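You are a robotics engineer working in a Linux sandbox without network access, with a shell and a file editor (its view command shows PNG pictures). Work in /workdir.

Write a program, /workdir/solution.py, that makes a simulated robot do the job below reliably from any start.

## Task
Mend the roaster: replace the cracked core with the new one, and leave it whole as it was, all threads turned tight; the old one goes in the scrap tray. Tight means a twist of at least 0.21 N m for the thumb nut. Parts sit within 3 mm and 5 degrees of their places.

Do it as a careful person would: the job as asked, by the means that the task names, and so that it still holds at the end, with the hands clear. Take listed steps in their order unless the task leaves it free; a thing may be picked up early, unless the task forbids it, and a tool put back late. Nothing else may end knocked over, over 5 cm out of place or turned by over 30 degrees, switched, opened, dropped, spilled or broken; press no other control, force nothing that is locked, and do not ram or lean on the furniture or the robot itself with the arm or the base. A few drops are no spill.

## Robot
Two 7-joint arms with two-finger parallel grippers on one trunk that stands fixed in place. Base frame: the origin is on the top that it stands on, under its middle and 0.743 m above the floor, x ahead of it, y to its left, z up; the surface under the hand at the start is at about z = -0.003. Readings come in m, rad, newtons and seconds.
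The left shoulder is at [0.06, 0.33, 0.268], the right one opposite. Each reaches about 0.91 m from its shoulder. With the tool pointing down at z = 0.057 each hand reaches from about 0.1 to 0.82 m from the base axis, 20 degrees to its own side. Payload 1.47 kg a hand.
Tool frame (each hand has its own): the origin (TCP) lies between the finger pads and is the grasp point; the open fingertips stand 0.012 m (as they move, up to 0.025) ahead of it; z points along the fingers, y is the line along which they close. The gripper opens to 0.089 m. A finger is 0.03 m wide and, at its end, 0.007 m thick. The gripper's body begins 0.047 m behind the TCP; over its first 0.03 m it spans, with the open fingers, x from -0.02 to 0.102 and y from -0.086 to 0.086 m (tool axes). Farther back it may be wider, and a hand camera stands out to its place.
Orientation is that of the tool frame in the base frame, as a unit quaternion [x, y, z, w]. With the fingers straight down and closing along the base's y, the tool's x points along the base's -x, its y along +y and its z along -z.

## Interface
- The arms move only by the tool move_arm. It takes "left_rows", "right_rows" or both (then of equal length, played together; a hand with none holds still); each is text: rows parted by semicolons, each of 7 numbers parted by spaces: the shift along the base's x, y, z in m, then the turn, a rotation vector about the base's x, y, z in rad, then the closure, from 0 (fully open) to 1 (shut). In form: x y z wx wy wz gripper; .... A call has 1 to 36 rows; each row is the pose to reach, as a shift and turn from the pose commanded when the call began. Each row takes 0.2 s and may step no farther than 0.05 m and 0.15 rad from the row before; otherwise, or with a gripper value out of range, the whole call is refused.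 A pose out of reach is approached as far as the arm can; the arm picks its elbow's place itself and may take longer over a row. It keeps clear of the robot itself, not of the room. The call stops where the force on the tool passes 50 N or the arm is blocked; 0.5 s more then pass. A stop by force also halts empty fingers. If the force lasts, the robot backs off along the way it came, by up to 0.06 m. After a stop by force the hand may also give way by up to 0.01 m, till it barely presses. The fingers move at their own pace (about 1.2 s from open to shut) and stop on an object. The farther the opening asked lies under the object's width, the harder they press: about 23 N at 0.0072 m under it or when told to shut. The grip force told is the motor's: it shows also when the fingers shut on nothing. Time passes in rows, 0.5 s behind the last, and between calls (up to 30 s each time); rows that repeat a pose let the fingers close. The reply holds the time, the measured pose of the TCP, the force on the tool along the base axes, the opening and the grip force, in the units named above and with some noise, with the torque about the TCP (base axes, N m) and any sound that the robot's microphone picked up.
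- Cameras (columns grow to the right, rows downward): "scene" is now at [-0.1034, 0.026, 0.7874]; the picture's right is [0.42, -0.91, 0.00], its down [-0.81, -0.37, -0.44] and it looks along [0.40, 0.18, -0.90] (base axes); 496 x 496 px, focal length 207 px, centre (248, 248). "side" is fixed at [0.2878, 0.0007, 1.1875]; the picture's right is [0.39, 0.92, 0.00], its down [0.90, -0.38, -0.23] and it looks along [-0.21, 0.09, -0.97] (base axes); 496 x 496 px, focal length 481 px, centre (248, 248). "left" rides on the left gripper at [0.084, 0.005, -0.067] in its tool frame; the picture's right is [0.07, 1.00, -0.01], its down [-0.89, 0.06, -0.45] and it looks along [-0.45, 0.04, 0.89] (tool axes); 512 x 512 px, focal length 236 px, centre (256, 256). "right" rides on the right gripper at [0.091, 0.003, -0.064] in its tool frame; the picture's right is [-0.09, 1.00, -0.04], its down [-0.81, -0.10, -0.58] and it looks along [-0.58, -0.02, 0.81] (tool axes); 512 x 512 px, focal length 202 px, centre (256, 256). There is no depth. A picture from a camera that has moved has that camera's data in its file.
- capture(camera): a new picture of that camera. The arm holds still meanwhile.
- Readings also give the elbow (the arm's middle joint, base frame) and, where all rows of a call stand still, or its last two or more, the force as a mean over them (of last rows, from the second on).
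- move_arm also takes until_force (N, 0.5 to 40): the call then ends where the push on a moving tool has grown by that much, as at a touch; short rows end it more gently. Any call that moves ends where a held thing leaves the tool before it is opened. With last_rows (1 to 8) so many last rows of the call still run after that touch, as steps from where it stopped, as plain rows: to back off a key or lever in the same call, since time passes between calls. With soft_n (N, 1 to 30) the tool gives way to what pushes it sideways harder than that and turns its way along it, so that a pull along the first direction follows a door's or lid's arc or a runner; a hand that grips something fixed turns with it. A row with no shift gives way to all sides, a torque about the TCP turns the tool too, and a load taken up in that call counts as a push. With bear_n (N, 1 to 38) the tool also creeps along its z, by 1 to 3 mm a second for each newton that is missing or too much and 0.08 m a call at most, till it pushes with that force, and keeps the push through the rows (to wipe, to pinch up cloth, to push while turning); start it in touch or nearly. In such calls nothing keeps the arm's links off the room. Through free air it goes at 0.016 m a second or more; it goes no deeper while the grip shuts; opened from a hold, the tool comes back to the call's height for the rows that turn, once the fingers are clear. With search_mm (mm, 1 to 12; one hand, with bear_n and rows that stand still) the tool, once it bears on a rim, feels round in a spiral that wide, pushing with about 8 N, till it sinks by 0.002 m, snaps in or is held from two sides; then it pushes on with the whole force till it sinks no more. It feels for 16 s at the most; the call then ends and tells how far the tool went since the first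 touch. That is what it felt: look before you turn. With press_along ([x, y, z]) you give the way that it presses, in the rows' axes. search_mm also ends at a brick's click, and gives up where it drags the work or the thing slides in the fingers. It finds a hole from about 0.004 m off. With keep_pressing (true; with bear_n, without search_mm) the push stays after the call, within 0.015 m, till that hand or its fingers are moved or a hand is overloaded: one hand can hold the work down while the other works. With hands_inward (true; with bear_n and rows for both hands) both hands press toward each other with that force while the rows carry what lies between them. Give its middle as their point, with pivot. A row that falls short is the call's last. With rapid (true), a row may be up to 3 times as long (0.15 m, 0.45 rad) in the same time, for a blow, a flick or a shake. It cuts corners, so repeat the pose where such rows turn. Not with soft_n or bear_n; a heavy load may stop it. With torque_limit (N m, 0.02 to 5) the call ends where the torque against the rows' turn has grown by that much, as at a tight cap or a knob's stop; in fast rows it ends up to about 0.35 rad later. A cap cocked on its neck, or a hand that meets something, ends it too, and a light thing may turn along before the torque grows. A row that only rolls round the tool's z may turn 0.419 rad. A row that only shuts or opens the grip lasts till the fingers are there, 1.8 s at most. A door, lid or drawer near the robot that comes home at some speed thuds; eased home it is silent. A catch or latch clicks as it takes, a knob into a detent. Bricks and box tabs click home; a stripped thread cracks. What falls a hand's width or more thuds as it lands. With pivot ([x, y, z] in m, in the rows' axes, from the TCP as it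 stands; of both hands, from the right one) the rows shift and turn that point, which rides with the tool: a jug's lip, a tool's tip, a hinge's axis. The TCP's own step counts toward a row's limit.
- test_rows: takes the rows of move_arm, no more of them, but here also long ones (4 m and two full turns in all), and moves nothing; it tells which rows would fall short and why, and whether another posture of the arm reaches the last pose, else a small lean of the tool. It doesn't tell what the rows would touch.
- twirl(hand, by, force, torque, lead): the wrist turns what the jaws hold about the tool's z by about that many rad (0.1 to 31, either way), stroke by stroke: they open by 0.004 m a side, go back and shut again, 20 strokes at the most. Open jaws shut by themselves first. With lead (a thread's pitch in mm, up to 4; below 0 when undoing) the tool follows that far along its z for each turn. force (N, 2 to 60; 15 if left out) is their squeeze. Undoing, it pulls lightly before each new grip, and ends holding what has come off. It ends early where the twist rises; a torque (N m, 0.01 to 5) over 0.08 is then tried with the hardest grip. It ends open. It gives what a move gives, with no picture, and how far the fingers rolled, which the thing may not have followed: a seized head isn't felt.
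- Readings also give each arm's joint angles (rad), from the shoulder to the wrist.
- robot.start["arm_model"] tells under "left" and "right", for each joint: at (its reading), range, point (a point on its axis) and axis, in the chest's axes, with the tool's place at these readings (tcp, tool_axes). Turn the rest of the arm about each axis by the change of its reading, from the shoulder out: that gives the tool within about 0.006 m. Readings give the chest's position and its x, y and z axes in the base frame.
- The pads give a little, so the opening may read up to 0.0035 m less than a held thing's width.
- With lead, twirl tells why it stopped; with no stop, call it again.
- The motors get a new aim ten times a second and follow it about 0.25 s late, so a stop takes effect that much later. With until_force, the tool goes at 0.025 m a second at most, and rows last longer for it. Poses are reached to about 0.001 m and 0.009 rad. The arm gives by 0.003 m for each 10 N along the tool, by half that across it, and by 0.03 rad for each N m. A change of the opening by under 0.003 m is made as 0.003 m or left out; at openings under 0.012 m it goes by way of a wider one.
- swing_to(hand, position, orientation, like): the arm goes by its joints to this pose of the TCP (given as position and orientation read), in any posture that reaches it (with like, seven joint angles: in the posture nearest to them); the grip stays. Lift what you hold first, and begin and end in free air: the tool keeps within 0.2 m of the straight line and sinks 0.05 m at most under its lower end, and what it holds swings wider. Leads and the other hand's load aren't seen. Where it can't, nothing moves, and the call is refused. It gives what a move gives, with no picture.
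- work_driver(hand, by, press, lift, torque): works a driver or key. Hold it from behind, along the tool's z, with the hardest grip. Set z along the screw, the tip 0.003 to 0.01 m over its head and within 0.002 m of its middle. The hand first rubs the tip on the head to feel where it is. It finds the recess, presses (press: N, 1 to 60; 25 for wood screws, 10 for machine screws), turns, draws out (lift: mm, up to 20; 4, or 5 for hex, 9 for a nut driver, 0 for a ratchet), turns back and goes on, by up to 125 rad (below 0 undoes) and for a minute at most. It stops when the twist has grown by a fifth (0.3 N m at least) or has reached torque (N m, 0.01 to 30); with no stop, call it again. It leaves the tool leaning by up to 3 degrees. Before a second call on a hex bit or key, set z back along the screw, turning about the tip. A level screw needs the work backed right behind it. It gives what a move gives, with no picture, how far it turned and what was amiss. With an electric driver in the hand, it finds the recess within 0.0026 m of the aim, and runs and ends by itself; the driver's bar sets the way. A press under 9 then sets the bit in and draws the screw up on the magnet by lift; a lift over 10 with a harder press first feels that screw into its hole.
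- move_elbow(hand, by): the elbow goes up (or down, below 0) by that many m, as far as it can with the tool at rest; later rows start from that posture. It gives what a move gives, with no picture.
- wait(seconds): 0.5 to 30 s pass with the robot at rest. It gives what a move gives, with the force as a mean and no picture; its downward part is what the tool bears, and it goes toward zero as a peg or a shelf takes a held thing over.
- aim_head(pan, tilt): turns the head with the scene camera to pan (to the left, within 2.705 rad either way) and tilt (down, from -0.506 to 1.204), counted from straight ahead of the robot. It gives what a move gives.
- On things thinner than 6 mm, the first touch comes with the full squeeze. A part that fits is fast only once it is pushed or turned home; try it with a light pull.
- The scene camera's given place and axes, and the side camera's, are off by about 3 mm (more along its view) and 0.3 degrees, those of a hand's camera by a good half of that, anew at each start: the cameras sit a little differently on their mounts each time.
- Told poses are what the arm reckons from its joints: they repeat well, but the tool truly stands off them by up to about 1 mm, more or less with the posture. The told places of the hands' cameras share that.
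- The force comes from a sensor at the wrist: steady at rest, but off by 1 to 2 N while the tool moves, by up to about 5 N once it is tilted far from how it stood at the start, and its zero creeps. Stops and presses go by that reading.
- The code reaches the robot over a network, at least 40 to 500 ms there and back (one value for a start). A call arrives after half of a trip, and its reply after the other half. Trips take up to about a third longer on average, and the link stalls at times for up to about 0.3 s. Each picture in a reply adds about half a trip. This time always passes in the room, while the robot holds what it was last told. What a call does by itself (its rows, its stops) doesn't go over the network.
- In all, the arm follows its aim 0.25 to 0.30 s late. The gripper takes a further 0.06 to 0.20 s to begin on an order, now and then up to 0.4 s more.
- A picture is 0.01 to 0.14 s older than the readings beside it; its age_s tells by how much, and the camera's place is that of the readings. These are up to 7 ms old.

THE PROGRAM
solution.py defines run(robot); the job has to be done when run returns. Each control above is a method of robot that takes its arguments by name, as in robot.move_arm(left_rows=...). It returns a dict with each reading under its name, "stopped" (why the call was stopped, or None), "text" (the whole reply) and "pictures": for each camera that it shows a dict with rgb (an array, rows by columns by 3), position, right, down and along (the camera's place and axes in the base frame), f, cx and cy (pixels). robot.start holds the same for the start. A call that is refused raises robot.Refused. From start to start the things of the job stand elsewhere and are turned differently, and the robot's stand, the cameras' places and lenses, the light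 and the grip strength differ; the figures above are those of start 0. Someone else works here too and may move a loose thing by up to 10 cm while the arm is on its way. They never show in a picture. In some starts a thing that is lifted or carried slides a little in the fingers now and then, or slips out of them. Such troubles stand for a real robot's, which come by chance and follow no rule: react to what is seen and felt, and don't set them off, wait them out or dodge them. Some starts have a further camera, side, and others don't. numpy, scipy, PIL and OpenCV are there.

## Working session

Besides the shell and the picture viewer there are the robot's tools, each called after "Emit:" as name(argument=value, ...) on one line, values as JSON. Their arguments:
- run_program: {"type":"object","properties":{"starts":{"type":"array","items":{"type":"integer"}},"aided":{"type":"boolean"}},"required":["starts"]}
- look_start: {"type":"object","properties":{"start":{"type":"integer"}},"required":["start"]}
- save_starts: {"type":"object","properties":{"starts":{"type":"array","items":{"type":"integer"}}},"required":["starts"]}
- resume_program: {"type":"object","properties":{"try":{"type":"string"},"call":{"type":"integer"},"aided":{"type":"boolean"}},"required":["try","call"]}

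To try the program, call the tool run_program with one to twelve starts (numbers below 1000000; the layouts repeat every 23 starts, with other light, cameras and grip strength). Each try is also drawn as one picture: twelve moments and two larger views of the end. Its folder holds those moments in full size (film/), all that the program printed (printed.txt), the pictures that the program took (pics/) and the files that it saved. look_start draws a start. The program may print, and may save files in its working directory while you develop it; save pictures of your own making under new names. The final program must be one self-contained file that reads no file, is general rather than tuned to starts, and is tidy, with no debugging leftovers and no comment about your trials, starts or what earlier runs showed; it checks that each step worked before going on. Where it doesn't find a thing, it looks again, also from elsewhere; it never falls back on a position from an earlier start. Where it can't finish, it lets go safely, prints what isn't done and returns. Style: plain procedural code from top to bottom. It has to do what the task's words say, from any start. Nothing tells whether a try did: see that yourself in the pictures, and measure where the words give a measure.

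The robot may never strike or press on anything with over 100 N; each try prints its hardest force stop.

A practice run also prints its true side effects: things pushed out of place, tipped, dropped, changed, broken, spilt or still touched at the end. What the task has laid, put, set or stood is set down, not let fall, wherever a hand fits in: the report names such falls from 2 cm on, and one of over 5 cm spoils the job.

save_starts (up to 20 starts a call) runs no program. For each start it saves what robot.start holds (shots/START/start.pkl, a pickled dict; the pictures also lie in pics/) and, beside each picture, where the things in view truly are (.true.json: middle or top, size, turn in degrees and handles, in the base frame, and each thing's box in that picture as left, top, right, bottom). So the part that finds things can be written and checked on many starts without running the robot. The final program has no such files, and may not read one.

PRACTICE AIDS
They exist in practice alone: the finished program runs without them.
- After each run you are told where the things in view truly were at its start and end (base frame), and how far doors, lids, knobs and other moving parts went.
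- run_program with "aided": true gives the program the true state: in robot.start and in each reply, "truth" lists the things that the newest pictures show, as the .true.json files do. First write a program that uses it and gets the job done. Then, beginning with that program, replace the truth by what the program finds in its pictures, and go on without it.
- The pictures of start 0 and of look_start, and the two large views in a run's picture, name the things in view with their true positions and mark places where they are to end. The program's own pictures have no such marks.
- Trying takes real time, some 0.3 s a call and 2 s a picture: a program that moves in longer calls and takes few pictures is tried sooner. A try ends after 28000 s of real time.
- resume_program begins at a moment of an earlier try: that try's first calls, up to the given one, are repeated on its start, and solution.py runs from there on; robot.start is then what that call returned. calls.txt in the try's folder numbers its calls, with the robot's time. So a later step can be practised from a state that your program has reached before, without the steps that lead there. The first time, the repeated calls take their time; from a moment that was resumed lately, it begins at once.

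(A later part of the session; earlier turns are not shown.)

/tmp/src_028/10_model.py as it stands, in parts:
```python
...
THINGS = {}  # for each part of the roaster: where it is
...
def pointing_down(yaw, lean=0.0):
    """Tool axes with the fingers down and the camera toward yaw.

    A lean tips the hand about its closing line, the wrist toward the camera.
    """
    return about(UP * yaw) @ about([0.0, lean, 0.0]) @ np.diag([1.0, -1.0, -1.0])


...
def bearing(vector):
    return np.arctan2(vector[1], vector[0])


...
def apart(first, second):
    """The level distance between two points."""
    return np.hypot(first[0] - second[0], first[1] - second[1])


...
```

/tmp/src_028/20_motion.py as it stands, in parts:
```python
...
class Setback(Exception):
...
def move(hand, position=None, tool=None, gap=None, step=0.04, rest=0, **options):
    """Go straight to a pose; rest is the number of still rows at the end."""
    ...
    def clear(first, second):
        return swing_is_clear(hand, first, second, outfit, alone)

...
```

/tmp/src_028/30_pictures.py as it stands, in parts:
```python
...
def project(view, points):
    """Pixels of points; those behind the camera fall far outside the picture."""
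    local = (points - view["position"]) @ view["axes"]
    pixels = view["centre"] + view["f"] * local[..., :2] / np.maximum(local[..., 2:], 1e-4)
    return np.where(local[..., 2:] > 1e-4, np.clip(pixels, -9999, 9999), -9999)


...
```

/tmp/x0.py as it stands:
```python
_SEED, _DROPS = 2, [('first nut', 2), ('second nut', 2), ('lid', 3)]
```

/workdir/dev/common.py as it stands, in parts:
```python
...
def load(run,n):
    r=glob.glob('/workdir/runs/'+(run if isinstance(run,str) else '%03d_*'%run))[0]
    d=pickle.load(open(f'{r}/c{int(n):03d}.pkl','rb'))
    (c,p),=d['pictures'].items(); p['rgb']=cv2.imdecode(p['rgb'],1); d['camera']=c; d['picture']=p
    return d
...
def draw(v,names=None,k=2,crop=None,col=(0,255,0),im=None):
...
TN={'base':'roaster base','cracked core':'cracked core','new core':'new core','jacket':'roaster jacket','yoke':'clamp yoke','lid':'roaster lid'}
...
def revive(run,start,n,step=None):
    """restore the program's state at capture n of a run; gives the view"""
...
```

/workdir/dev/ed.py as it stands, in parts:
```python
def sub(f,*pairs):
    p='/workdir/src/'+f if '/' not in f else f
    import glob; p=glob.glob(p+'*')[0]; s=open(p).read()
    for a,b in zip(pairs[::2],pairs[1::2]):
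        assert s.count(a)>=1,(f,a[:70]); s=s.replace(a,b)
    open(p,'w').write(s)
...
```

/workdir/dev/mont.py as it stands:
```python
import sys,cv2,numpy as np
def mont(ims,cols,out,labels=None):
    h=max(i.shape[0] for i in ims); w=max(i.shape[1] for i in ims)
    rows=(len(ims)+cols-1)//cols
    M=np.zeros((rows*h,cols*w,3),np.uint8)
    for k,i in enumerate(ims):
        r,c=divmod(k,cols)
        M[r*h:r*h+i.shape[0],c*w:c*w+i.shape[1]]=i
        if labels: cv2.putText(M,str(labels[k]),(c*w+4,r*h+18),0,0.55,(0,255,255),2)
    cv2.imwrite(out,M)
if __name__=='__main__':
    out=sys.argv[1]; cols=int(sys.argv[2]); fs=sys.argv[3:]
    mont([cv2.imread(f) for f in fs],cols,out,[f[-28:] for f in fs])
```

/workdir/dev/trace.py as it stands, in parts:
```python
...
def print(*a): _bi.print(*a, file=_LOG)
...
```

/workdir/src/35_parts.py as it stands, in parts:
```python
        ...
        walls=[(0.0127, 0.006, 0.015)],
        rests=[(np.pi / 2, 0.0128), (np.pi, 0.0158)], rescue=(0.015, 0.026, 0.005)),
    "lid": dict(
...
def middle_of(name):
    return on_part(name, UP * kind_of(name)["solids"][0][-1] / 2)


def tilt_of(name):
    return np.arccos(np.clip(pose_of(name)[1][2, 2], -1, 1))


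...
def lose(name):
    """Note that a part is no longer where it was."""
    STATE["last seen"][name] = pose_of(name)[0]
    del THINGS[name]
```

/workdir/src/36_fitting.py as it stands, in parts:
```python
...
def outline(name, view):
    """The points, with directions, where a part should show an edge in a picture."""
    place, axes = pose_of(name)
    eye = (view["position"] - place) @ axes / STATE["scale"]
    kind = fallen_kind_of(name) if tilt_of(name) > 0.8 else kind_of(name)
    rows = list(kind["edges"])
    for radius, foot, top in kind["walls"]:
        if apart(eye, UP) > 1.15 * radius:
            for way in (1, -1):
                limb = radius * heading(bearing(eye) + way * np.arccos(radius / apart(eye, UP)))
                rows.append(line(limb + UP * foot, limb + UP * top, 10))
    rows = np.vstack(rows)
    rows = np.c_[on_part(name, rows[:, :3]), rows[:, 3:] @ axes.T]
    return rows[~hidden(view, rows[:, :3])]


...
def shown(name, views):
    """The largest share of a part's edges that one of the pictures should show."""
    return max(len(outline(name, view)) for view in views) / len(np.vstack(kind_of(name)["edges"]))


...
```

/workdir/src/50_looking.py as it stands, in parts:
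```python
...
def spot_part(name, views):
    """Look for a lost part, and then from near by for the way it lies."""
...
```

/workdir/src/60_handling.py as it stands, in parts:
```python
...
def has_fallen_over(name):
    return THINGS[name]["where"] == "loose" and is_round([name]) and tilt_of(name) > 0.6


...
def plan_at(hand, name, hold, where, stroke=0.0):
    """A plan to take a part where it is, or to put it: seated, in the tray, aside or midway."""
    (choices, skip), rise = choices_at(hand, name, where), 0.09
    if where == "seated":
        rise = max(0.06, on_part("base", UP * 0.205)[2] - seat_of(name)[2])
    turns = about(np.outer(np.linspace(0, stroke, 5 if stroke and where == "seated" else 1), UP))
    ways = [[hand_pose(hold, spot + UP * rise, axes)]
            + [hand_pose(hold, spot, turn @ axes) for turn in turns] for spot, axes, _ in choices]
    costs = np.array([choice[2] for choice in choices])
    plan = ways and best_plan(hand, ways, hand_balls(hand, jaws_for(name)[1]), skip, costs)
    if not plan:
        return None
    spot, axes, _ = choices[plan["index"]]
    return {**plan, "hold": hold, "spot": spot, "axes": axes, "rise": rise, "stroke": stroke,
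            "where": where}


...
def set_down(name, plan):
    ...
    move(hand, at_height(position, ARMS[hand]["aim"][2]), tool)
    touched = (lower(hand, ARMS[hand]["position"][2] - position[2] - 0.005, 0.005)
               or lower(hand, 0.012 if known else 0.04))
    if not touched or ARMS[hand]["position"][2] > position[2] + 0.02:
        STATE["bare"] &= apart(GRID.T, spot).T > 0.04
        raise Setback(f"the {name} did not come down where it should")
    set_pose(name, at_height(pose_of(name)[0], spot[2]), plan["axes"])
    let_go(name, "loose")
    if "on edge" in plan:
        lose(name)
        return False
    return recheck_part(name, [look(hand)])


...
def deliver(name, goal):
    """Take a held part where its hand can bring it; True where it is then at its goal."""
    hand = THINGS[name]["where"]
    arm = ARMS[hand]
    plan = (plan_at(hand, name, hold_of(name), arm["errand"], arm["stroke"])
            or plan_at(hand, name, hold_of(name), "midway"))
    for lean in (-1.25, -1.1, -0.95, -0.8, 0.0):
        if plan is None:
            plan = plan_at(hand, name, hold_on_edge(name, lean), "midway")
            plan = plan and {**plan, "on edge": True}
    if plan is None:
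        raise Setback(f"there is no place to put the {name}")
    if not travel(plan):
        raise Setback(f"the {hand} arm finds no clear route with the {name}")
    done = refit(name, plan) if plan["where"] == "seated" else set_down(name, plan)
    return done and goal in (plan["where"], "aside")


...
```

```bash
cd /workdir && cat src/30_pictures.py src/40_room.py; cat dev/build.sh dev/x_drop.py dev/drop.sh dev/t_fall.py
```

```text
# ---------------------------------------------------------------- pictures

def project(view, points):
    """Pixels of points; those behind the camera fall far outside the picture."""
    local = (points - view["position"]) @ view["axes"]
    pixels = view["centre"] + view["f"] * local[..., :2] / np.maximum(local[..., 2:], 1e-4)
    return np.where(local[..., 2:] > 1e-4, np.clip(pixels, -9999, 9999), -9999)


def rays(view, pixels):
    flat = (np.asarray(pixels, float) - view["centre"]) / view["f"]
    return np.concatenate([flat, np.ones_like(flat[..., :1])], -1) @ view["axes"].T


def on_plane(view, pixels, z):
    """Where the rays through pixels meet the level plane at height z."""
    ray = rays(view, pixels)
    return view["position"] + ray * (z - view["position"][2]) / np.minimum(ray[..., 2:], -1e-3)


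def sample(image, pixels, outside=0.0):
    """The image's values at pixels, interpolated."""
    pixels = pixels.astype(np.float32)
    spread = pixels.reshape(-1, pixels.shape[-2], 2)
    values = cv2.remap(image.astype(np.float32, copy=False), spread, None, cv2.INTER_LINEAR,
                       borderValue=(outside,) * 4)
    return values.reshape(pixels.shape[:-1] + image.shape[2:])


def tones(rgb):
    """Log brightness, redness and blueness; the last two barely change with the light."""
    red, green, blue = cv2.split(np.log(rgb + 8))
    return np.dstack([(red + green + blue) / 3, red - green, blue - (red + green) / 2])


def finger_blocks(gap):
    """Blocks round the fingers and the gripper's body, in tool axes."""
    tip, blocks = tip_reach(gap), [block([0, 0], -0.05, 0.02, 0.045, 0.07, foot=-0.15)]
    for way in (1, -1):
        for top, inner, width in ((0.0, 0.0, 0.0075), (0.012, 0.0, 0.011), (0.03, 0.0, 0.018),
                                  (0.042, 0.002, 0.036), (0.056, 0.002, 0.055)):
            blocks.append(block([0, way * (gap / 2 + inner + width / 2)], tip - top, 0,
                                0.03 + 0.08 * top, width, foot=-0.07))
    return blocks


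def covered(view, hits):
    """A mask of the pixels whose rays hit something, by a test on unit rays."""
    rows, columns = view["smooth"].shape[:2]
    ray = rays(view, np.stack(np.meshgrid(np.arange(1.5, columns, 4), np.arange(1.5, rows, 4)), -1))
    mask = hits(ray / np.linalg.norm(ray, axis=2, keepdims=True)).astype(np.float32)
    return cv2.resize(cv2.dilate(mask, np.ones((3, 3))), (columns, rows), interpolation=cv2.INTER_NEAREST)


def robot_balls(camera):
    """Balls round the mast and the arms, leaving out the camera's own hand."""
    balls = [MAST_BALLS[:-1]]
    for hand in ARMS:
        outfit = hand_balls(hand, ARMS[hand]["gap"])
        centres, radii = arm_balls(hand, outfit=outfit[:0] if hand == camera else outfit)
        balls.append(np.c_[centres[0], 1.1 * radii])
    return np.vstack(balls)


def meets_balls(eye, ray, balls, length=np.inf):
    """Which unit rays from an eye meet a ball within their length."""
    offsets, radii = balls[:, :3] - eye, balls[:, 3]
    distances = np.linalg.norm(offsets, axis=1)
    seen = distances > radii + 0.012
    tangents = np.sqrt(distances[seen] ** 2 - radii[seen] ** 2)
    return ((ray @ offsets[seen].T > tangents) & (tangents < length)).any(-1)


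def meets_fingers(view, ray):
    eye, ray = (view["position"] - view["tcp"]) @ view["tool"], (ray @ view["tool"])[..., None, :]
    x, y, _, half_length, half_width, radius, foot, top = np.array(view["fingers"]).T
    half = np.c_[half_length + radius, half_width + radius, (top - foot) / 2] / np.abs(ray)
    middle = (np.c_[x, y, (top + foot) / 2] - eye) / ray
    return (np.maximum((middle - half).max(-1), 0) < (middle + half).min(-1)).any(-1)


def as_view(camera, picture):
    """A picture with its camera's place, its edges, its tones and what the robot hides."""
    smooth = cv2.GaussianBlur(picture["rgb"].astype(np.float32), (0, 0), 0.7)
    dx, dy = (cv2.Sobel(smooth, -1, *order, scale=0.15) for order in ((1, 0), (0, 1)))
    power = (dx * dx + dy * dy).sum(2, keepdims=True)
    grain = max(2.2 * np.sqrt(np.percentile(power, 35)), 2.5)
    field = np.dstack([(dx * dx - dy * dy).sum(2), 2 * (dx * dy).sum(2)]) / (power + 9 * grain ** 2)
    view = {"camera": camera, "position": np.array(picture["position"]), "f": picture["f"],
            "axes": np.transpose([picture[key] for key in ("right", "down", "along")]),
            "centre": np.array([picture["cx"], picture["cy"]]) - 0.5, "smooth": smooth, "grain": grain,
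            "field": cv2.GaussianBlur(field.astype(np.float32), (0, 0), 1.2), "balls": robot_balls(camera),
            "arms": {hand: dict(arm) for hand, arm in ARMS.items()}}
    robot = covered(view, lambda ray: meets_balls(view["position"], ray, view["balls"]))
    if camera in ARMS:
        arm = ARMS[camera]
        view.update(tcp=arm["position"], tool=arm["tool"], fingers=finger_blocks(arm["gap"]),
                    position=view["position"] + arm["tool"] @ arm["mount"])
        if arm["gap"] > FULL_GAP - 0.0004 and len(arm["mounts"]) < 5:
            calibrate(view)
        robot += covered(view, lambda ray: meets_fingers(view, ray))
    view["tones"] = np.where(robot[..., None] > 0, np.nan, tones(smooth))
    return view


def look(camera):
    return as_view(camera, call("capture", camera=camera)["pictures"][camera])


# ---------------------------------------------------------------- the room

CELL = 0.005
GRID = np.stack(np.meshgrid(np.arange(-0.7, 0.9, CELL), np.arange(-1.0, 1.0, CELL), indexing="ij"), -1)
TABLE_LENGTH, TABLE_DEPTH = 1.18, 0.715
WALL_GAP, FENCE_GAP = 0.03, -0.03
CLUTTER_HEIGHT, TRAY_FLOOR, TRAY_RIM = 0.29, 0.004, 0.03


def grid_at(z):
    return np.dstack([GRID, np.full(GRID.shape[:2], z)])


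def fit_table(views):
    """The middle and turn of the table, by its four edges in the head's pictures."""
    mounts = np.array([[0.06, 0.36], [0.06, -0.36]])
    reach = np.array([TABLE_DEPTH, TABLE_LENGTH]) / 2
    size = np.round(2 * reach / CELL).astype(int)
    images = [view["tones"] for view in views]
    near_mounts = grid_at(0)[(np.abs(GRID - [0.1, 0]) < [0.12, 0.4]).all(2)]
    colours = [np.nanmedian(sample(image, project(view, near_mounts), np.nan), axis=0)
               for view, image in zip(views, images)]

    def best_at(yaw):
        score = np.zeros(GRID.shape[:2], np.float32)
        flats = [sample(image, project(view, grid_at(STATE["table"]) @ about(UP * yaw).T), np.nan)
                 for view, image in zip(views, images)]
        for flat, colour in zip(flats, colours):
            flat = (flat - colour) * np.float32([0.3, 1.5, 1.0])
            unlike = np.sqrt((flat ** 2).sum(2))
            for axis in (0, 1):
                step = np.sqrt(((np.roll(flat, 2, axis) - np.roll(flat, -2, axis)) ** 2).sum(2))
                step = step / (step + 0.12) - 0.2
                box = (size[1], 1) if axis == 0 else (1, size[0])
                for way in (1, -1):
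                    inside = np.exp(-(np.roll(unlike, 3 * way, axis) / 0.25) ** 2)
                    edge = cv2.boxFilter(np.nan_to_num(step * inside), -1, box, normalize=False)
                    score += np.roll(edge, -way * (size[axis] // 2), axis)
        for mount in mounts @ about(UP * yaw)[:2, :2]:
            score[(np.abs(GRID - mount) > reach).any(2)] = -1
        score = cv2.GaussianBlur(score, (0, 0), 1.0)
        cell = np.unravel_index(score.argmax(), score.shape)
        return score[cell], yaw, tuple(about(UP * yaw) @ at_height(GRID[cell], 0))

    rough = max(best_at(yaw) for yaw in np.radians(np.arange(-24, 25, 2)))[1]
    _, yaw, middle = max(best_at(rough + turn) for turn in np.radians(np.arange(-1.5, 1.6, 0.5)))
    return np.array(middle), yaw if np.dot(middle, heading(yaw)) > 0.06 else yaw + np.pi


def inside(blocks, margin=0.0):
    """Which cells of the table lie under some blocks."""
    return block_distances(grid_at(STATE["table"] - 0.4), blocks).min(2) < margin


def depth_in(mask):
    """How far each cell lies within a mask."""
    return cv2.distanceTransform(mask.astype(np.uint8), cv2.DIST_L2, 5) * CELL


def opened(mask, radius):
    """The parts of a mask that have room for a disc."""
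    return depth_in(depth_in(mask) <= radius) <= radius


def set_out_room(middle, yaw):
    """Note the table, the walls beside it and the robot's feet on it."""
    back, left = heading(yaw), heading(yaw + np.pi / 2)
    SHAPES["table"] = [block(middle, STATE["table"], 0.3, TABLE_DEPTH, TABLE_LENGTH, yaw)]
    SHAPES["walls"] = [
        block(middle + back * (TABLE_DEPTH / 2 + FENCE_GAP + 0.5), 2.0, 0.0, 1.0, 4.0, yaw),
        block(middle + left * (TABLE_LENGTH / 2 + WALL_GAP + 0.5), 2.0, 0.0, 4.0, 1.0, yaw)]
    SHAPES["feet"] = [block([0, 0], 0.04, 0.052), block([-0.016, 0], 0.135, 0.005, 0.16, 0.05)] + [
        block(arm["shoulder"], 0.005, 0.0, 0.175, 0.135) for arm in ARMS.values()]
    STATE.update(back=back, top=inside(SHAPES["table"], -0.31) & ~inside(SHAPES["feet"], 0.005),
                 seen=np.zeros(GRID.shape[:2], bool), bare=np.zeros(GRID.shape[:2], bool))


def flat_tones(view, z):
    """A picture's tones on the grid at some height, without the robot and the known parts."""
    covers = np.zeros(view["tones"].shape[:2], np.uint8)
    for name in THINGS:
        pixels = project(view, on_part(name, hull_of(name, 0.005)))
        if np.abs(pixels).max() < 9999:
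            cv2.fillConvexPoly(covers, cv2.convexHull(pixels.astype(np.int32)), 1)
    image = np.where(covers[..., None], np.nan, view["tones"])
    return sample(image, project(view, grid_at(z)), np.nan)


def table_tone(flat):
    """The tone of the bare table in a flattened picture."""
    known = STATE["bare"] if STATE["bare"].any() else STATE["top"] & (np.linalg.norm(GRID, axis=2) < 0.3)
    known = known & np.isfinite(flat[..., 0])
    return np.median(flat[known], axis=0) if known.sum() > 50 else np.full(3, np.nan)


def add_to_map(view):
    """Note what a picture shows of the table: where it is bare, and where clutter stands."""
    flat = flat_tones(view, STATE["table"])
    steep = apart(GRID.T, view["position"]).T < 1.3 * view["position"][2]
    seen = np.isfinite(flat[..., 0]) & steep & STATE["top"]
    light = np.nan_to_num(flat[..., 0])
    ripple = np.abs(light - cv2.blur(light * seen, (5, 5)) / (cv2.blur(1.0 * seen, (5, 5)) + 1e-6))
    unlike = np.linalg.norm((flat - table_tone(flat)) * [0.3, 2.0, 1.0], axis=2)
    bare = opened(seen & (ripple < 0.06) & (cv2.medianBlur(np.float32(np.nan_to_num(unlike)), 3) < 0.38), 0.02)
    pieces = ndimage.label(bare)[0]
    bare &= np.bincount(pieces.ravel())[pieces] * CELL ** 2 > 0.008
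    if np.isfinite(unlike).any():
        STATE["bare"] |= bare & (STATE["clutter"] > 0 if view["camera"] in ARMS else True)
        STATE["seen"] |= seen
    note_clutter()


def note_clutter():
    """Large patches that are neither bare nor explained count as tall things."""
    strange = STATE["seen"] & ~STATE["bare"] & ~inside(SHAPES["feet"] + SHAPES.get("tray", []), 0.02)
    clutter = opened(strange, 0.04)
    clutter = strange & (depth_in(~clutter) < 0.02)
    STATE["clutter"] = np.minimum(depth_in(~clutter), 1.0) - depth_in(clutter)


def clutter_distances(points):
    """The distance to the clutter, whose upper part leans back as a standing leaflet does."""
    places = points - 0.28 * np.clip(points[..., 2:] - 0.1, 0, 0.2) * STATE["back"]
    cells = (places[..., 1::-1] - GRID[0, 0, ::-1]) / CELL
    return corner_distance(sample(STATE["clutter"], cells, 1.0), points[..., 2] - CLUTTER_HEIGHT)


def spot_tray(view):
    """Find the blue scrap tray in a picture."""
    floor, rim = (flat_tones(view, STATE["table"] + z) for z in (TRAY_FLOOR, TRAY_RIM))
    table = table_tone(floor)
    blueness = np.minimum(*((flat - 0.35 * table) @ [0.0, -1.0, 1.0] for flat in (floor, rim)))
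    blue = (blueness > 0.24) & (floor[..., 0] > table[0] - 1.5) & STATE["top"]
    pieces = ndimage.label(opened(blue, 0.008))[0]
    for piece in 1 + np.argsort(-np.bincount(pieces.ravel())[1:])[:3]:
        cells = GRID[pieces == piece].astype(np.float32)
        middle, size, turn = cv2.minAreaRect(cells)
        if 0.1 < min(size) and max(size) < 0.21 and len(cells) * CELL ** 2 > 0.4 * np.prod(size):
            SHAPES["tray"] = [block(middle, STATE["table"] + TRAY_RIM, 0.015, *size, np.radians(turn))]
            STATE["tray"] = at_height(middle, STATE["table"] + TRAY_FLOOR)
            return True
    return False
#!/bin/bash
# build.sh [stop step] [resume dir] [resume step] ; extra code from $EXTRA
cd /workdir
R=None
if [ -n "$2" ]; then N=$(grep "== STEP $3 " runs/$2/log.txt | sed 's/.*after call \([0-9]*\).*/\1/'); R="('/workdir/runs/$2', $3, $N)"; echo resume call $N; fi
( cat src/*.py dev/trace.py $EXTRA; echo "_STOP, _RESUME = ${1:-99}, $R" ) > solution.py
python3 -m pyflakes solution.py 2>/dev/null | grep -v redefinition; python3 -m py_compile solution.py
_RNG = np.random.default_rng(_SEED)
def _drop(name, lean, height):
    PLAIN_STYLES.reverse()
    try: persist(lambda: (pick(name, 'aside') if name in THINGS else advance(name, 'aside')) or THINGS.get(name, {}).get('where') in ARMS)
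    finally: PLAIN_STYLES.reverse()
    hand = THINGS[name]['where']; arm = ARMS[hand]
    move(hand, arm['aim'] + UP * (height - 0.09), about(arm['tool'][:, 1] * lean) @ arm['aimed tool'])
    lose(name); move(hand, gap=FULL_GAP); move(hand, arm['aim'] + UP * 0.08, about(-arm['tool'][:, 1] * lean) @ arm['aimed tool']); move(hand, gap=0.014)
def _settled(name):
    if name in THINGS and THINGS[name]['where'] == 'loose' and tilt_of(name) < 0.1: return True
    return advance(name, 'aside')
def do_step(k):
    for name, count in _DROPS:
        for i in range(count):
            print('== DROP', name, i); k += 1; _pk.dump(_state(), open('step%02d.pkl' % k, 'wb')); print(f"== STEP {k} x x after call {_N[0]} t")
            try: _drop(name, _RNG.uniform(0.5, 0.85), _RNG.uniform(0.06, 0.09))
            except (Setback, KeyError) as e: print('== drop failed', e); break
            ok = persist(_settled, name); print('== RECOVERED', ok, _err(name))
            if not ok: break
    raise SystemExit
#!/bin/bash
grep -v "^#.*[0-9] *$\|^#.*captu\|STEP\|None room\|^#.*TOUCH\|^#.*until\|^#.*swing\|^#.*t[0-9]*/" /workdir/runs/$(printf %03d $1)_start$2/log.txt | sed 's/first nut/N1/; s/second nut/N2/; s/ stroke 0.0//; s/ loose//' | awk '{k=$1 $2 $3; if ($1=="fit" && $3>0.72 && $NF ~ /^0\//) next; print}' | cut -c1-${3:-100}
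exec(open('/workdir/dev/common.py').read())
look_over=lambda *a:[]
r,s,name=int(sys.argv[1]),int(sys.argv[2]),sys.argv[3]; ims=[];lab=[]
for pair in sys.argv[4:]:
    vs=[revive(r,s,int(n)) for n in pair.split(',')]
    ts=[t for v in vs for t in v['truth'] if t['name']==('thumb nut' if 'nut' in name else TN[name]) and t['tilt']>20]
    t=ts[0]; c=np.array(t['centre']); print(pair,c,t['tilt'],t['yaw'],t['foot_top_z'])
    THINGS.pop(name,None)
    P=resting_places(name,vs); print(' places',len(P),'nearest',apart(P.T,c).min(),'clutter',on_map(STATE['clutter'],c[None]))
    t0=time.time(); ok=spot_part(name,vs); print(' spot',ok,time.time()-t0, ok and (middle_of(name)-c, tilt_of(name)))
    for v in vs[:0]:
        im=draw(v,k=4); u=np.clip((project(v,c[None])[0]*4).astype(int),190,2048-190); ims.append(im[u[1]-190:u[1]+190,u[0]-190:u[0]+190]); lab.append(pair)
```

```bash
cd /workdir && cat dev/common.py dev/ed.py dev/sum.sh dev/log.sh; ls dev; ls runs | tail -20
```

```text
import sys,glob,pickle,json,time
sys.path.insert(0,'/workdir/dev')
from mont import mont
for f in sorted(glob.glob('/workdir/src/*.py')): exec(compile(open(f).read(),f,'exec'))
np.set_printoptions(precision=4,suppress=True,linewidth=200)
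def fake(d):
    STATE.update(table=-0.005,dice=np.random.default_rng(0))
    for h in SIDE:
        ARMS[h]=dict(shoulder=np.array([.06,.33*SIDE[h],.268]),joints=np.array(d[h+'_joint angles']),gap=d[h+'_finger_gap'],load=np.zeros((0,4)),eye=np.array([.087,0,-.066]),range=np.array([[-3.054, -2.024, -3.054, -0.052, -3.054, -1.658, -3.054],[3.054, 2.059, 3.054, 3.159, 3.054, 3.106, 3.054]]))
def poly(im,view,P,col=(0,255,0),k=1,closed=True,th=1):
    uv=project(view,np.array(P)); 
    cv2.polylines(im,[np.round(((uv+.5)*k-.5)*16).astype(np.int32)],closed,col,th,cv2.LINE_AA,4)
def load(run,n):
    r=glob.glob('/workdir/runs/'+(run if isinstance(run,str) else '%03d_*'%run))[0]
    d=pickle.load(open(f'{r}/c{int(n):03d}.pkl','rb'))
    (c,p),=d['pictures'].items(); p['rgb']=cv2.imdecode(p['rgb'],1); d['camera']=c; d['picture']=p
    return d
def truth(n):
    T={}
    for m in (n%23,n%23+23):
      for f in sorted(glob.glob(f'/workdir/shots/{m}/pics/*.true.json')):
        for t in json.load(open(f))['things']:
            if 'centre' in t or t['name'] not in T: T[t['name']]=t
    z0=T['roaster base']['foot_top_z'][0]; T['z0']=z0; T['s']=(T['roaster lid']['foot_top_z'][1]-z0)/.22; T['c']=at_height(T['roaster jacket']['centre'],z0); T['yaw']=np.radians(T['roaster base']['yaw'])
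    return T
def shot(n): return pickle.load(open(f'/workdir/shots/{n}/start.pkl','rb'))
def boot(n):
    class R: start=shot(n)
    begin(R); return R.start
def oldview(run,n):
    """view from an early run (no saved arm state)"""
    r=glob.glob('/workdir/runs/'+(run if isinstance(run,str) else '%03d_*'%run))[0]
    st=int(r.split('start')[-1]); d=load(run,n); h=d['camera']; p=d['picture']; S=shot(st); p0=S['pictures'][h]
    A=lambda p:np.array([p[k] for k in('right','down','along')]).T
    t0=Rotation.from_quat(S[h+'_orientation']).as_matrix(); tool=Rotation.from_matrix(A(p)@A(p0).T@t0).as_matrix(); eye=(p0['position']-np.array(S[h+'_position']))@t0
    gap=.0887; q=np.array(S[h+'_joint angles'])
    import re
    for l in open((glob.glob(r+'/log.txt')+[r+'/printed.txt'])[0]):
        m=re.match(r'#(\d+) \S+ \S+ '+h+r'.* g([\d.]+)/',l)
        if m and int(m[1])<n:
            gap=float(m[2]); mq=re.search(r' q\[(.*?)\]',l)
            if mq: q=np.array(eval('['+mq[1]+']'))
    ARMS[h].update(tool=tool,position=p['position']-tool@eye,gap=gap); ARMS[h]['joints']=solve_joints(h,q,ARMS[h]['position'],tool,30)[0][0]
    v=as_view(h,p); v['truth']=d['truth']; return v
def whole(T,names=None):
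    STATE['scale']=T['s']; STATE['table']=T['z0']; ax=about(UP*T['yaw'])
    for n in names or list(PARTS)[:-1]: set_pose(n,T['c']+T['s']*ax@PARTS[n][1],ax,'seated')
def draw(v,names=None,k=2,crop=None,col=(0,255,0),im=None):
    if im is None:
        im=np.clip(v['smooth'],0,255).astype(np.uint8)[...,::-1].copy()
        m=np.isnan(v['tones'][...,0]).astype(np.uint8); im[(m-cv2.erode(m,np.ones((3,3))))>0]=(255,0,255)
        im=cv2.resize(im,None,fx=k,fy=k,interpolation=cv2.INTER_CUBIC)
    P=[project(v,outline(n,v)[:,:3]) for n in (list(THINGS) if names is None else names)]
    P=(np.vstack(P)+.5)*k-.5 if P else np.zeros((0,2))
    for p in P: cv2.circle(im,tuple(np.round(p*16).astype(int).tolist()),20,col,-1,cv2.LINE_AA,4)
    if crop and len(P):
        c=np.clip((P.min(0)+P.max(0))/2,crop/2,im.shape[0]-crop/2).astype(int); im=im[c[1]-crop//2:c[1]+crop//2,c[0]-crop//2:c[0]+crop//2]
    return im
TN={'base':'roaster base','cracked core':'cracked core','new core':'new core','jacket':'roaster jacket','yoke':'clamp yoke','lid':'roaster lid'}
def from_truth(tr,T):
    THINGS.clear(); nuts=['first nut','second nut']
    for t in tr:
        n=[k for k in TN if TN[k]==t['name']] or ([nuts.pop(0)] if t['name']=='thumb nut' else [])
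        if n and 'centre' in t:
            p=at_height(t['centre'],t['foot_top_z'][0]) if n[0]!='base' else T['c']
            set_pose(n[0],p,about(UP*np.radians(t['yaw'])),'seated')
def residuals(name,v):
    K=kind_of(name); out=[]; E,W=K['edges'],K['walls']
    for e,w in [([e],[]) for e in E]+[([np.zeros((0,6))],[w]) for w in W]:
        K['edges'],K['walls']=e,w
        try: R=outline(name,v)
        except Exception: R=[]
        K['edges'],K['walls']=E,W
        if len(R)<3: out.append((np.nan,np.nan)); continue
        u=project(v,R[:,:3]); n=project(v,R[:,:3]+1e-3*R[:,3:])-u; n=n[:,::-1]*[1,-1]/np.linalg.norm(n,axis=1,keepdims=True)
        n*=np.sign(((u-u.mean(0))*n).sum(1))[:,None] if w else -1
        o,f=nearest_edges(v,u,n,3); mm=((R[:,:3]-v['position'])@v['axes'][:,2])/v['f']*1000
        out.append((np.median((o*mm)[f]) if f.any() else np.nan,f.mean()))
    return np.array(out)
def revive(run,start,n,step=None):
    """restore the program's state at capture n of a run; gives the view"""
    r='%03d_start%d'%(run,start); boot(start if start<46 else start%23)
    ss=[int(l.split()[2]) for l in open(f'/workdir/runs/{r}/log.txt') if l.startswith('== STEP') and int(l.split('after call ')[1].split()[0])<=n]
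    if ss or step is not None:
        d=pickle.load(open(f'/workdir/runs/{r}/step%02d.pkl'%(ss[-1] if step is None else step),'rb'))
        for k in d: globals()[k].update(d[k])
    if step is not None: return
    d=load(r,n); THINGS.clear(); THINGS.update(d['THINGS']); ARMS.update(d['ARMS']); SHAPES.update(d['SHAPES']); STATE.update(scale=d['scale'],table=d['table'])
    v=as_view(d['camera'],d['picture']); v['truth']=d.get('truth'); return v
def sub(f,*pairs):
    p='/workdir/src/'+f if '/' not in f else f
    import glob; p=glob.glob(p+'*')[0]; s=open(p).read()
    for a,b in zip(pairs[::2],pairs[1::2]):
        assert s.count(a)>=1,(f,a[:70]); s=s.replace(a,b)
    open(p,'w').write(s)
def put(text,after=None):
    """replace (or add after a function) top-level functions by name"""
    import re,glob
    for body in re.split(r'\n\n\n(?=def )',text.strip('\n')):
        name=re.match(r'def (\w+)',body)[1]
        for key,keep in ((name,False),(after,True)):
            hit=[(p,m) for p in glob.glob('/workdir/src/*.py') for m in [re.search(r'^def %s\(.*?(?=\n\n\n\S|\n*\Z)'%key,open(p).read(),re.S|re.M)] if m]
            if hit:
                p,m=hit[0]; s=m.string; open(p,'w').write(s[:m.start()]+(m[0]+'\n\n\n')*keep+body+s[m.end():]); break
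        else: raise KeyError(name)
        after=name
def drop(name):
    import re,glob
    for p in glob.glob('/workdir/src/*.py'):
        s=open(p).read(); t=re.sub(r'\n\n\ndef %s\(.*?(?=\n\n\n\S|\n*\Z)'%name,'',s,count=1,flags=re.S)
        if t!=s: open(p,'w').write(t); return
    raise KeyError(name)
#!/bin/bash
# sum.sh RUN [starts]: steps' times, setbacks, losses
r=$(printf %03d $1); shift
for d in $( [ $# -gt 0 ] && for s in "$@"; do echo /workdir/runs/${r}_start$s; done || ls -dv /workdir/runs/${r}_start* ); do echo -n "** ${d##*start}: "
awk '/^#[0-9]/{n=$1} /^== STEP/{printf "[%s@%d]",$3,$(NF-4)} /^Setback|^While|^== LOST|^== END|^Not done|^Done|Error|Setback:/{sub(/^Setback: (the )?/,""); printf " %s %s", n, substr($0,1,110)} END{print ""}' $d/log.txt | cut -c1-${W:-1100}; done
#!/bin/bash
# log.sh RUN START [from step] [to step] [width]
awk -v a=${3:--1} -v b=${4:-99} 'BEGIN{k=-1} /^== STEP/{k=$3} k>=a&&k<=b' /workdir/runs/$(printf %03d $1)_start$2/log.txt | grep -v ' captu ' | sed 's/ move_//; s/ *$//; s/hand out of reach, approached as far as the arm can/OOR/' | cut -c1-${5:-170}
build.sh
common.py
drift.pkl
drop.sh
ed.py
fingers.py
kin.py
log.sh
measure.py
mk_routes.py
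mont.py
moved.py
nip.sh
nutpics.py
nutz.py
ortho.py
routes.pkl
show.py
slides.py
sum.sh
t1.py
t_drift.py
t_fall.py
t_lid.py
t_nutres.py
t_route.py
t_survey.py
t_sw.py
t_sw2.py
t_traycol.py
tables.pkl
trace.py
views.py
x_bare.py
x_drop.py
x_nip.py
x_swing.py
022_start8
022_start9
023_start12
023_start13
023_start14
023_start15
023_start16
023_start17
023_start18
023_start19
023_start20
023_start21
023_start22
024_start3
025_start3
026_start3
027_start3
028_start3
029_start3
030_start3
```

```bash
cd /workdir && cp -r src /tmp/src_030 && cat dev/trace.py | head -80; grep -n "DROP\|STEP\|RECOV" runs/030_start3/log.txt | head -30
```

```text
# ---- development tracing
import pickle as _pk, time as _tm, builtins as _bi, traceback as _tb
_LOG = open('log.txt', 'w', buffering=1)
def print(*a): _bi.print(*a, file=_LOG)
_N = [0, _tm.process_time(), 0]
def _fmt(v, p=4): return np.array2string(np.array(v), precision=p, suppress_small=True, max_line_width=300, separator=',').replace(' ', '')
_plain_call = call
def _state(): return dict(STATE={k: v for k, v in STATE.items() if k != 'robot'}, ARMS=ARMS, THINGS=THINGS, SHAPES=SHAPES)
def call(control, **a):
    cpu = _tm.process_time() - _N[1]
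    try: r = _plain_call(control, **a)
    except Setback as e:
        print('#  REFUSED', e); raise
    finally: _N[1] = _tm.process_time()
    _N[0] += 1; _N[2] = r.get('t') or _N[2]
    h = a.get('hand') or a.get('camera') or ('left' if 'left_rows' in a else 'right')
    ex = {k: v for k, v in r.items() if not k.startswith(('left_', 'right_', 'chest', 'head ', 'left joints', 'right joints', 'stopped', 'stops so', 'hardest')) and k not in ('text', 'pictures', 'truth', 't', 'taken')}
    op = {k: v for k, v in a.items() if k not in ('hand', 'camera', 'left_rows', 'right_rows', 'position', 'orientation', 'like')}
    s = f"#{_N[0]} {_N[2]} {control[:5]} {h[0]}" + (f" cpu{cpu:.1f}" if cpu > 2 else '')
    if h in ARMS and control != 'capture':
        A = ARMS[h]
        s += f" {_fmt(A['position'])} y{bearing(A['tool'][:,0]):.2f} F{_fmt(A['force'],1)} Mz{A['moment'][2]} g{A['gap']}/{A['squeeze']:.0f}"
        if 'like' in a: s += f" q{_fmt(A['joints'],2)} dq{np.abs(A['joints']-a['like']).max():.2f}"
    if 'truth' in r: STATE['truth'] = r['truth']
    if h in ARMS and control != 'capture':
        if _YAW[0]: s += ' NUT' + str([(t['yaw'], t['foot_top_z'][0]) for t in STATE.get('truth', []) if t['name'] == 'thumb nut' and 'centre' in t and apart(t['centre'], A['position']) < 0.04])
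        for n in parts_that_are(h): s += ' ' + _err(n).replace(' tilt ', 't')
    st = r['stopped'] or ''
    print(s, ' '.join(f'{k[:5]}={v}' for k, v in op.items()), 'TOUCH' if 'as much as' in st else 'TORQUE' if 'torque grew' in st else st, ex or '')
    if r.get('pictures'):
        d = {k: v for k, v in r.items() if k != 'text'}
        d['pictures'] = {c: {k: (cv2.imencode('.png', v)[1] if k == 'rgb' else v) for k, v in p.items()} for c, p in r['pictures'].items()}
        d.update(ARMS=ARMS, THINGS=THINGS, SHAPES=SHAPES, scale=STATE['scale'], table=STATE['table'])
        _pk.dump(d, open('c%03d.pkl' % _N[0], 'wb'))
        if 'truth' in r: STATE['truth'] = r['truth']
    return r
_TN = {'base': 'roaster base', 'jacket': 'roaster jacket', 'yoke': 'clamp yoke', 'lid': 'roaster lid', 'first nut': 'thumb nut', 'second nut': 'thumb nut'}
def _err(name):
    ts = [t for t in STATE.get('truth', []) if t['name'] == _TN.get(name, name) and 'centre' in t]
    if not ts or name not in THINGS: return ''
    p = pose_of(name)[0]; t = min(ts, key=lambda t: apart(t['centre'], p))
    if name == 'base': return f"true {t['centre'][:2]} {t['yaw']} z{(p[2]-t['foot_top_z'][0])*1000:.1f}"
    return f"err{_fmt((p - at_height(t['centre'], t['foot_top_z'][0])) * 1000, 1)} tilt {t['tilt']}/{np.degrees(np.arccos(min(1,pose_of(name)[1][2,2]))):.1f}"
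_plain_fit, _plain_find, _deep = fit, find, [0]
def fit(names, views, *a, **k):
    p = pose_of(names[0])[0]; sh = _plain_fit(names, views, *a, **k)
    if not _deep[0]: print(f"   fit {names[0]}{'+' * (len(names) > 1)} {THINGS[names[0]]['where']} {sh:.2f} d{_fmt((pose_of(names[0])[0] - p) * 1000, 1)}", _err(names[0]))
    return sh
def find(names, views, *a, **k):
    _deep[0] += 1
    try: r = _plain_find(names, views, *a, **k)
    finally: _deep[0] -= 1
    print(f"   find {names[0]} {r}", _fmt(pose_of(names[0])[0]) if r else '', _err(names[0]))
    return r
_plain_ff = find_fallen
def find_fallen(name, *a, **k):
    _deep[0] += 1
    try: r = _plain_ff(name, *a, **k)
    finally: _deep[0] -= 1
    print(f"   fallen {name} {r}", _fmt(pose_of(name)[0]) if r else '', _err(name))
    return r
_plain_lose = lose
def lose(name):
    print('== LOST', name, _fmt(pose_of(name)[0], 3), [(t['centre'], t['tilt']) for t in STATE.get('truth', []) if t['name'] == _TN.get(name, name) and 'centre' in t]); _plain_lose(name)
_plain_twist, _YAW = twist_on, [0]
def twist_on(name, hand):
    t = _plain_twist(name, hand); print(f'   twist {t:.2f}'); return t
_plain_travel = travel
def travel(plan):
    print('  plan', plan['hand'], plan.get('where'), f"room {plan['room']:.3f}", *(['lean %.2f stroke %.1f' % (np.arccos(min(1, -plan['hold'][1][2, 2])), plan['stroke']), _fmt(plan['spot'], 3)] if 'hold' in plan else []))
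    return _plain_travel(plan)
_plain_step = do_step
def do_step(k):
    name, goal = STEPS[k]; _pk.dump(_state(), open('step%02d.pkl' % k, 'wb'))
    print(f"== STEP {k} {name} {goal} after call {_N[0]} t {_N[2]} scale {STATE['scale']:.4f} table {STATE['table']:.4f}")
    if k >= _STOP: raise SystemExit
    return _plain_step(k)
_plain_run = run
1:== DROP first nut 0
2:== STEP 5 x x after call 203 t
33:== RECOVERED True err[1.,-0.7,0.7] tilt 0/0.0
34:== DROP first nut 1
35:== STEP 6 x x after call 225 t
264:== RECOVERED False 
265:== DROP second nut 0
266:== STEP 7 x x after call 386 t
338:== RECOVERED False err[0.1,-0.2,17.1] tilt 180/179.8
339:== DROP lid 0
340:== STEP 8 x x after call 430 t
378:== RECOVERED True err[0.6,-1.3,-0.1] tilt 0/0.0
379:== DROP lid 1
380:== STEP 9 x x after call 455 t
413:== RECOVERED True err[-0.6,0.4,0.1] tilt 0/0.0
414:== DROP lid 2
415:== STEP 10 x x after call 477 t
449:== RECOVERED True err[0.1,0.3,0.1] tilt 0/0.0
```

```bash
cd /workdir && cat > /tmp/a.py <<'E'
exec(open('/workdir/dev/common.py').read())
import os
for f in sorted(glob.glob('/workdir/runs/030_start3/c*.pkl')):
    n=int(os.path.basename(f)[1:4]); d=pickle.load(open(f,'rb'))
    (c,p),=d['pictures'].items()
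    ts=[t for t in d['truth'] if t['name']=='thumb nut' and t.get('tilt',0)>20]
    if ts and np.linalg.norm(np.array(ts[0]['centre'])-p['position'])<0.22: print(n,c,np.round(np.linalg.norm(np.array(ts[0]['centre'])-p['position']),2),ts[0]['tilt'],end=' | ')
E
python3 /tmp/a.py
```

```text
245 left 0.16 42 | 247 left 0.16 42 | 255 left 0.18 42 | 257 left 0.18 42 | 264 left 0.18 42 | 266 left 0.18 42 | 279 right 0.18 42 | 281 right 0.18 42 | 304 left 0.16 42 | 306 left 0.16 42 | 316 left 0.16 42 | 318 left 0.15 42 | 326 left 0.16 42 | 328 left 0.16 42 | 337 right 0.15 42 | 339 right 0.15 42 | 347 left 0.16 42 | 349 left 0.16 42 | 358 right 0.18 42 | 360 right 0.18 42 | 379 left 0.16 42 | 381 left 0.16 42 | 418 left 0.16 180 | 420 left 0.16 180 | 423 left 0.18 180 | 425 left 0.16 180 | 435 left 0.15 42 | 437 left 0.09 42 | 475 left 0.18 42 | 477 left 0.21 42 | 480 left 0.15 42 | 482 left 0.09 42 | 497 left 0.17 42 | 499 left 0.19 42 | 
```

```bash
cd /workdir && cat > /tmp/e.py <<'E'
exec(open('/workdir/dev/ed.py').read())
sub('35','rests=[(np.pi / 2, 0.0128), (np.pi, 0.0158)]','rests=[(0.73, 0.0051), (np.pi / 2, 0.0128), (np.pi, 0.0158)]')
sub('36','tilt_of(name) > 0.8','tilt_of(name) > 0.55')
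sub('60','tilt_of(name) > 0.6','tilt_of(name) > 0.55',
'''    costs = np.array([choice[2] for choice in choices])
''','''    if ways and ways[0][0][1][2, 2] > -0.85:
        ways = [[(way[0][0], pointing_down(bearing(way[0][1][:, 0])))] + way for way in ways]
    costs = np.array([choice[2] for choice in choices])
''',
'''    if "on edge" in plan:
        lose(name)
''','''    if len(plan["way"]) > 2:
        move(hand, *plan["way"][0])
    if "on edge" in plan:
        lose(name)
''',
'(-1.25, -1.1, -0.95, -0.8, 0.0)','(-1.05, -0.9, -0.75, 0.0)')
E
python3 /tmp/e.py; python3 dev/t_fall.py 30 3 'first nut' 245,247 255,257 264,266 279,281 304,306 316,318 337,339 358,360 2>&1 | grep -v places
```

```text
245,247 [0.24  0.052 0.009] 42 25.0 [-0.01, 0.027]
 spot True 5.35314154624939 (array([ 0.0006, -0.0004,  0.0001]), np.float64(0.7575919948585709))
255,257 [0.24  0.052 0.009] 42 25.0 [-0.01, 0.027]
 spot False 5.071139097213745 False
264,266 [0.24  0.052 0.009] 42 25.0 [-0.01, 0.027]
 spot False 5.308295726776123 False
279,281 [0.24  0.052 0.009] 42 25.0 [-0.01, 0.027]
 spot True 5.060655117034912 (array([0.0008, 0.0001, 0.0005]), np.float64(0.7362573198446104))
304,306 [0.24  0.052 0.009] 42 25.0 [-0.01, 0.027]
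 spot True 5.0046467781066895 (array([ 0.0011, -0.0004, -0.    ]), np.float64(0.7407639502148455))
316,318 [0.24  0.052 0.009] 42 25.0 [-0.01, 0.027]
 spot True 4.844959020614624 (array([ 0.0017, -0.0001, -0.    ]), np.float64(0.7180265609460608))
337,339 [0.24  0.052 0.009] 42 25.0 [-0.01, 0.027]
 spot True 4.774178743362427 (array([ 0.0012, -0.001 , -0.0002]), np.float64(0.7463548655436968))
358,360 [0.24  0.052 0.009] 42 25.0 [-0.01, 0.027]
 spot True 5.264302968978882 (array([ 0.001 , -0.0011, -0.0002]), np.float64(0.734334958576142))
```

```bash
cd /workdir && cat > dev/t_fall2.py <<'E'
exec(open('/workdir/dev/common.py').read())
look_over=lambda *a:[]
r,s,name=int(sys.argv[1]),int(sys.argv[2]),sys.argv[3]; ims=[];lab=[]
_fit=fit; LOG=[]
def fit(names,views,*a,**k):
    sh=_fit(names,views,*a,**k); LOG.append((sh,tilt_of(names[0]),middle_of(names[0]),THINGS[names[0]],shown(names[0],views))); return sh
for pair in sys.argv[4:]:
    vs=[revive(r,s,int(n)) for n in pair.split(',')]
    ts=[t for v in vs for t in v['truth'] if t['name']==('thumb nut' if 'nut' in name else TN[name]) and t['tilt']>20]
    t=min(ts,key=lambda t:apart(t['centre'],vs[0]['tcp'])); c=np.array(t['centre'])
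    THINGS.pop(name,None); LOG.clear()
    ok=spot_part(name,vs); L=sorted(LOG,key=lambda l:-l[0])
    print(pair,t['tilt'],ok,ok and round(np.degrees(tilt_of(name))),' '.join(f'{l[0]:.2f}@{np.degrees(l[1]):.0f}/{1000*np.linalg.norm(l[2]-c):.0f}/{l[4]:.2f}' for l in L[:6]))
    if not ok and L: THINGS[name]=L[0][3]
    for v in vs:
        im=draw(v,[name] if name in THINGS else [],k=4); u=np.clip((project(v,c[None])[0]*4).astype(int),140,2048-140); ims.append(im[u[1]-140:u[1]+140,u[0]-140:u[0]+140]); lab.append(pair)
mont(ims,4,lab) if 0 else cv2.imwrite('/workdir/pics/m.png',np.vstack([np.hstack((ims+[ims[0]*0]*3)[i:i+4]) for i in range(0,len(ims),4)]))
E
python3 dev/t_fall2.py 30 3 'first nut' 245,247 255,257 264,266 279,281 337,339 358,360
```

```text
245,247 42 True 43 0.68@43/1/1.64 0.67@43/1/1.64 0.65@42/1/1.61 0.55@42/1/1.61 0.48@43/4/1.34 0.48@40/4/1.48
255,257 42 False False 0.54@43/1/1.52 0.52@42/1/1.52 0.50@41/4/1.36 0.47@41/4/1.36 0.44@43/3/1.30 0.44@42/3/1.30
264,266 42 False False 0.48@40/7/1.36 0.47@41/7/1.34 0.46@50/3/1.84 0.46@44/1/1.59 0.45@46/1/1.59 0.44@0/4/0.86
279,281 42 True 42 0.74@42/1/1.57 0.74@42/1/1.57 0.58@43/2/1.34 0.58@41/2/1.46 0.58@42/2/1.32 0.55@41/2/1.46
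337,339 42 True 43 0.71@43/2/1.45 0.71@43/2/1.45 0.61@41/2/1.48 0.57@41/2/1.46 0.50@0/5/1.00 0.50@0/5/1.00
358,360 42 True 42 0.85@42/1/1.34 0.85@42/2/1.34 0.69@40/3/1.16 0.68@40/3/1.14 0.67@39/2/1.36 0.62@39/2/1.36
```

View /workdir/pics/m.png

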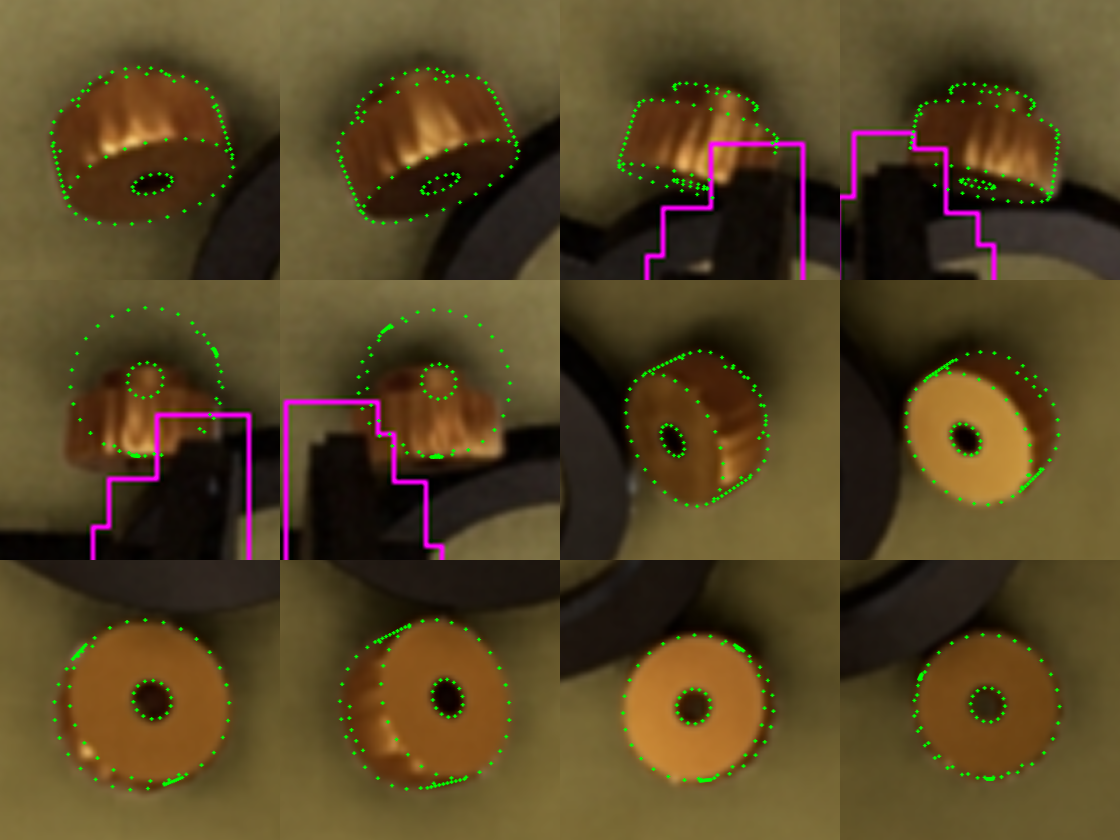

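```bash
cd /workdir && sed -i 's/_RNG.uniform(0.5, 0.85), _RNG.uniform(0.06, 0.09)/_RNG.uniform(0.6, 0.95), _RNG.uniform(0.05, 0.08)/' dev/x_drop.py && echo "_SEED, _DROPS = 2, [('first nut', 5), ('second nut', 5)]" > /tmp/x0.py; EXTRA="/tmp/x0.py dev/x_drop.py" dev/build.sh 99 019_start3 4
```

```text
resume call 203
```

Emit:
resume_program(try="019_start3", call=203, aided=true)

```text
start 3: the program ran to its end; ended at 746 s after 204 calls; force stops 0; side effects: spare nut on the floor; picture: runs/031_start3/film.png
truly, at the start (base frame, m): roaster base middle [0.187, -0.129, 0.091], turned -65.0 degrees; new core middle [0.052, 0.123, 0.061], turned -75.0 degrees; roaster jacket middle [0.193, -0.127, 0.111], turned -65.0 degrees; clamp yoke middle [0.193, -0.127, 0.167], turned -65.0 degrees; roaster lid middle [0.193, -0.127, 0.205], turned -65.0 degrees; thumb nut middle [0.16, -0.059, 0.181], turned -65.0 degrees; thumb nut middle [0.225, -0.194, 0.181], turned -65.0 degrees; scrap tray top [0.157, -0.508, 0.001], turned -80.0 degrees; leaflet middle [0.451, -0.252, 0.122], turned -97.0 degrees; scrap tray middle [0.157, -0.508, 0.011], turned -80.0 degrees
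truly, at the end (base frame, m):
```

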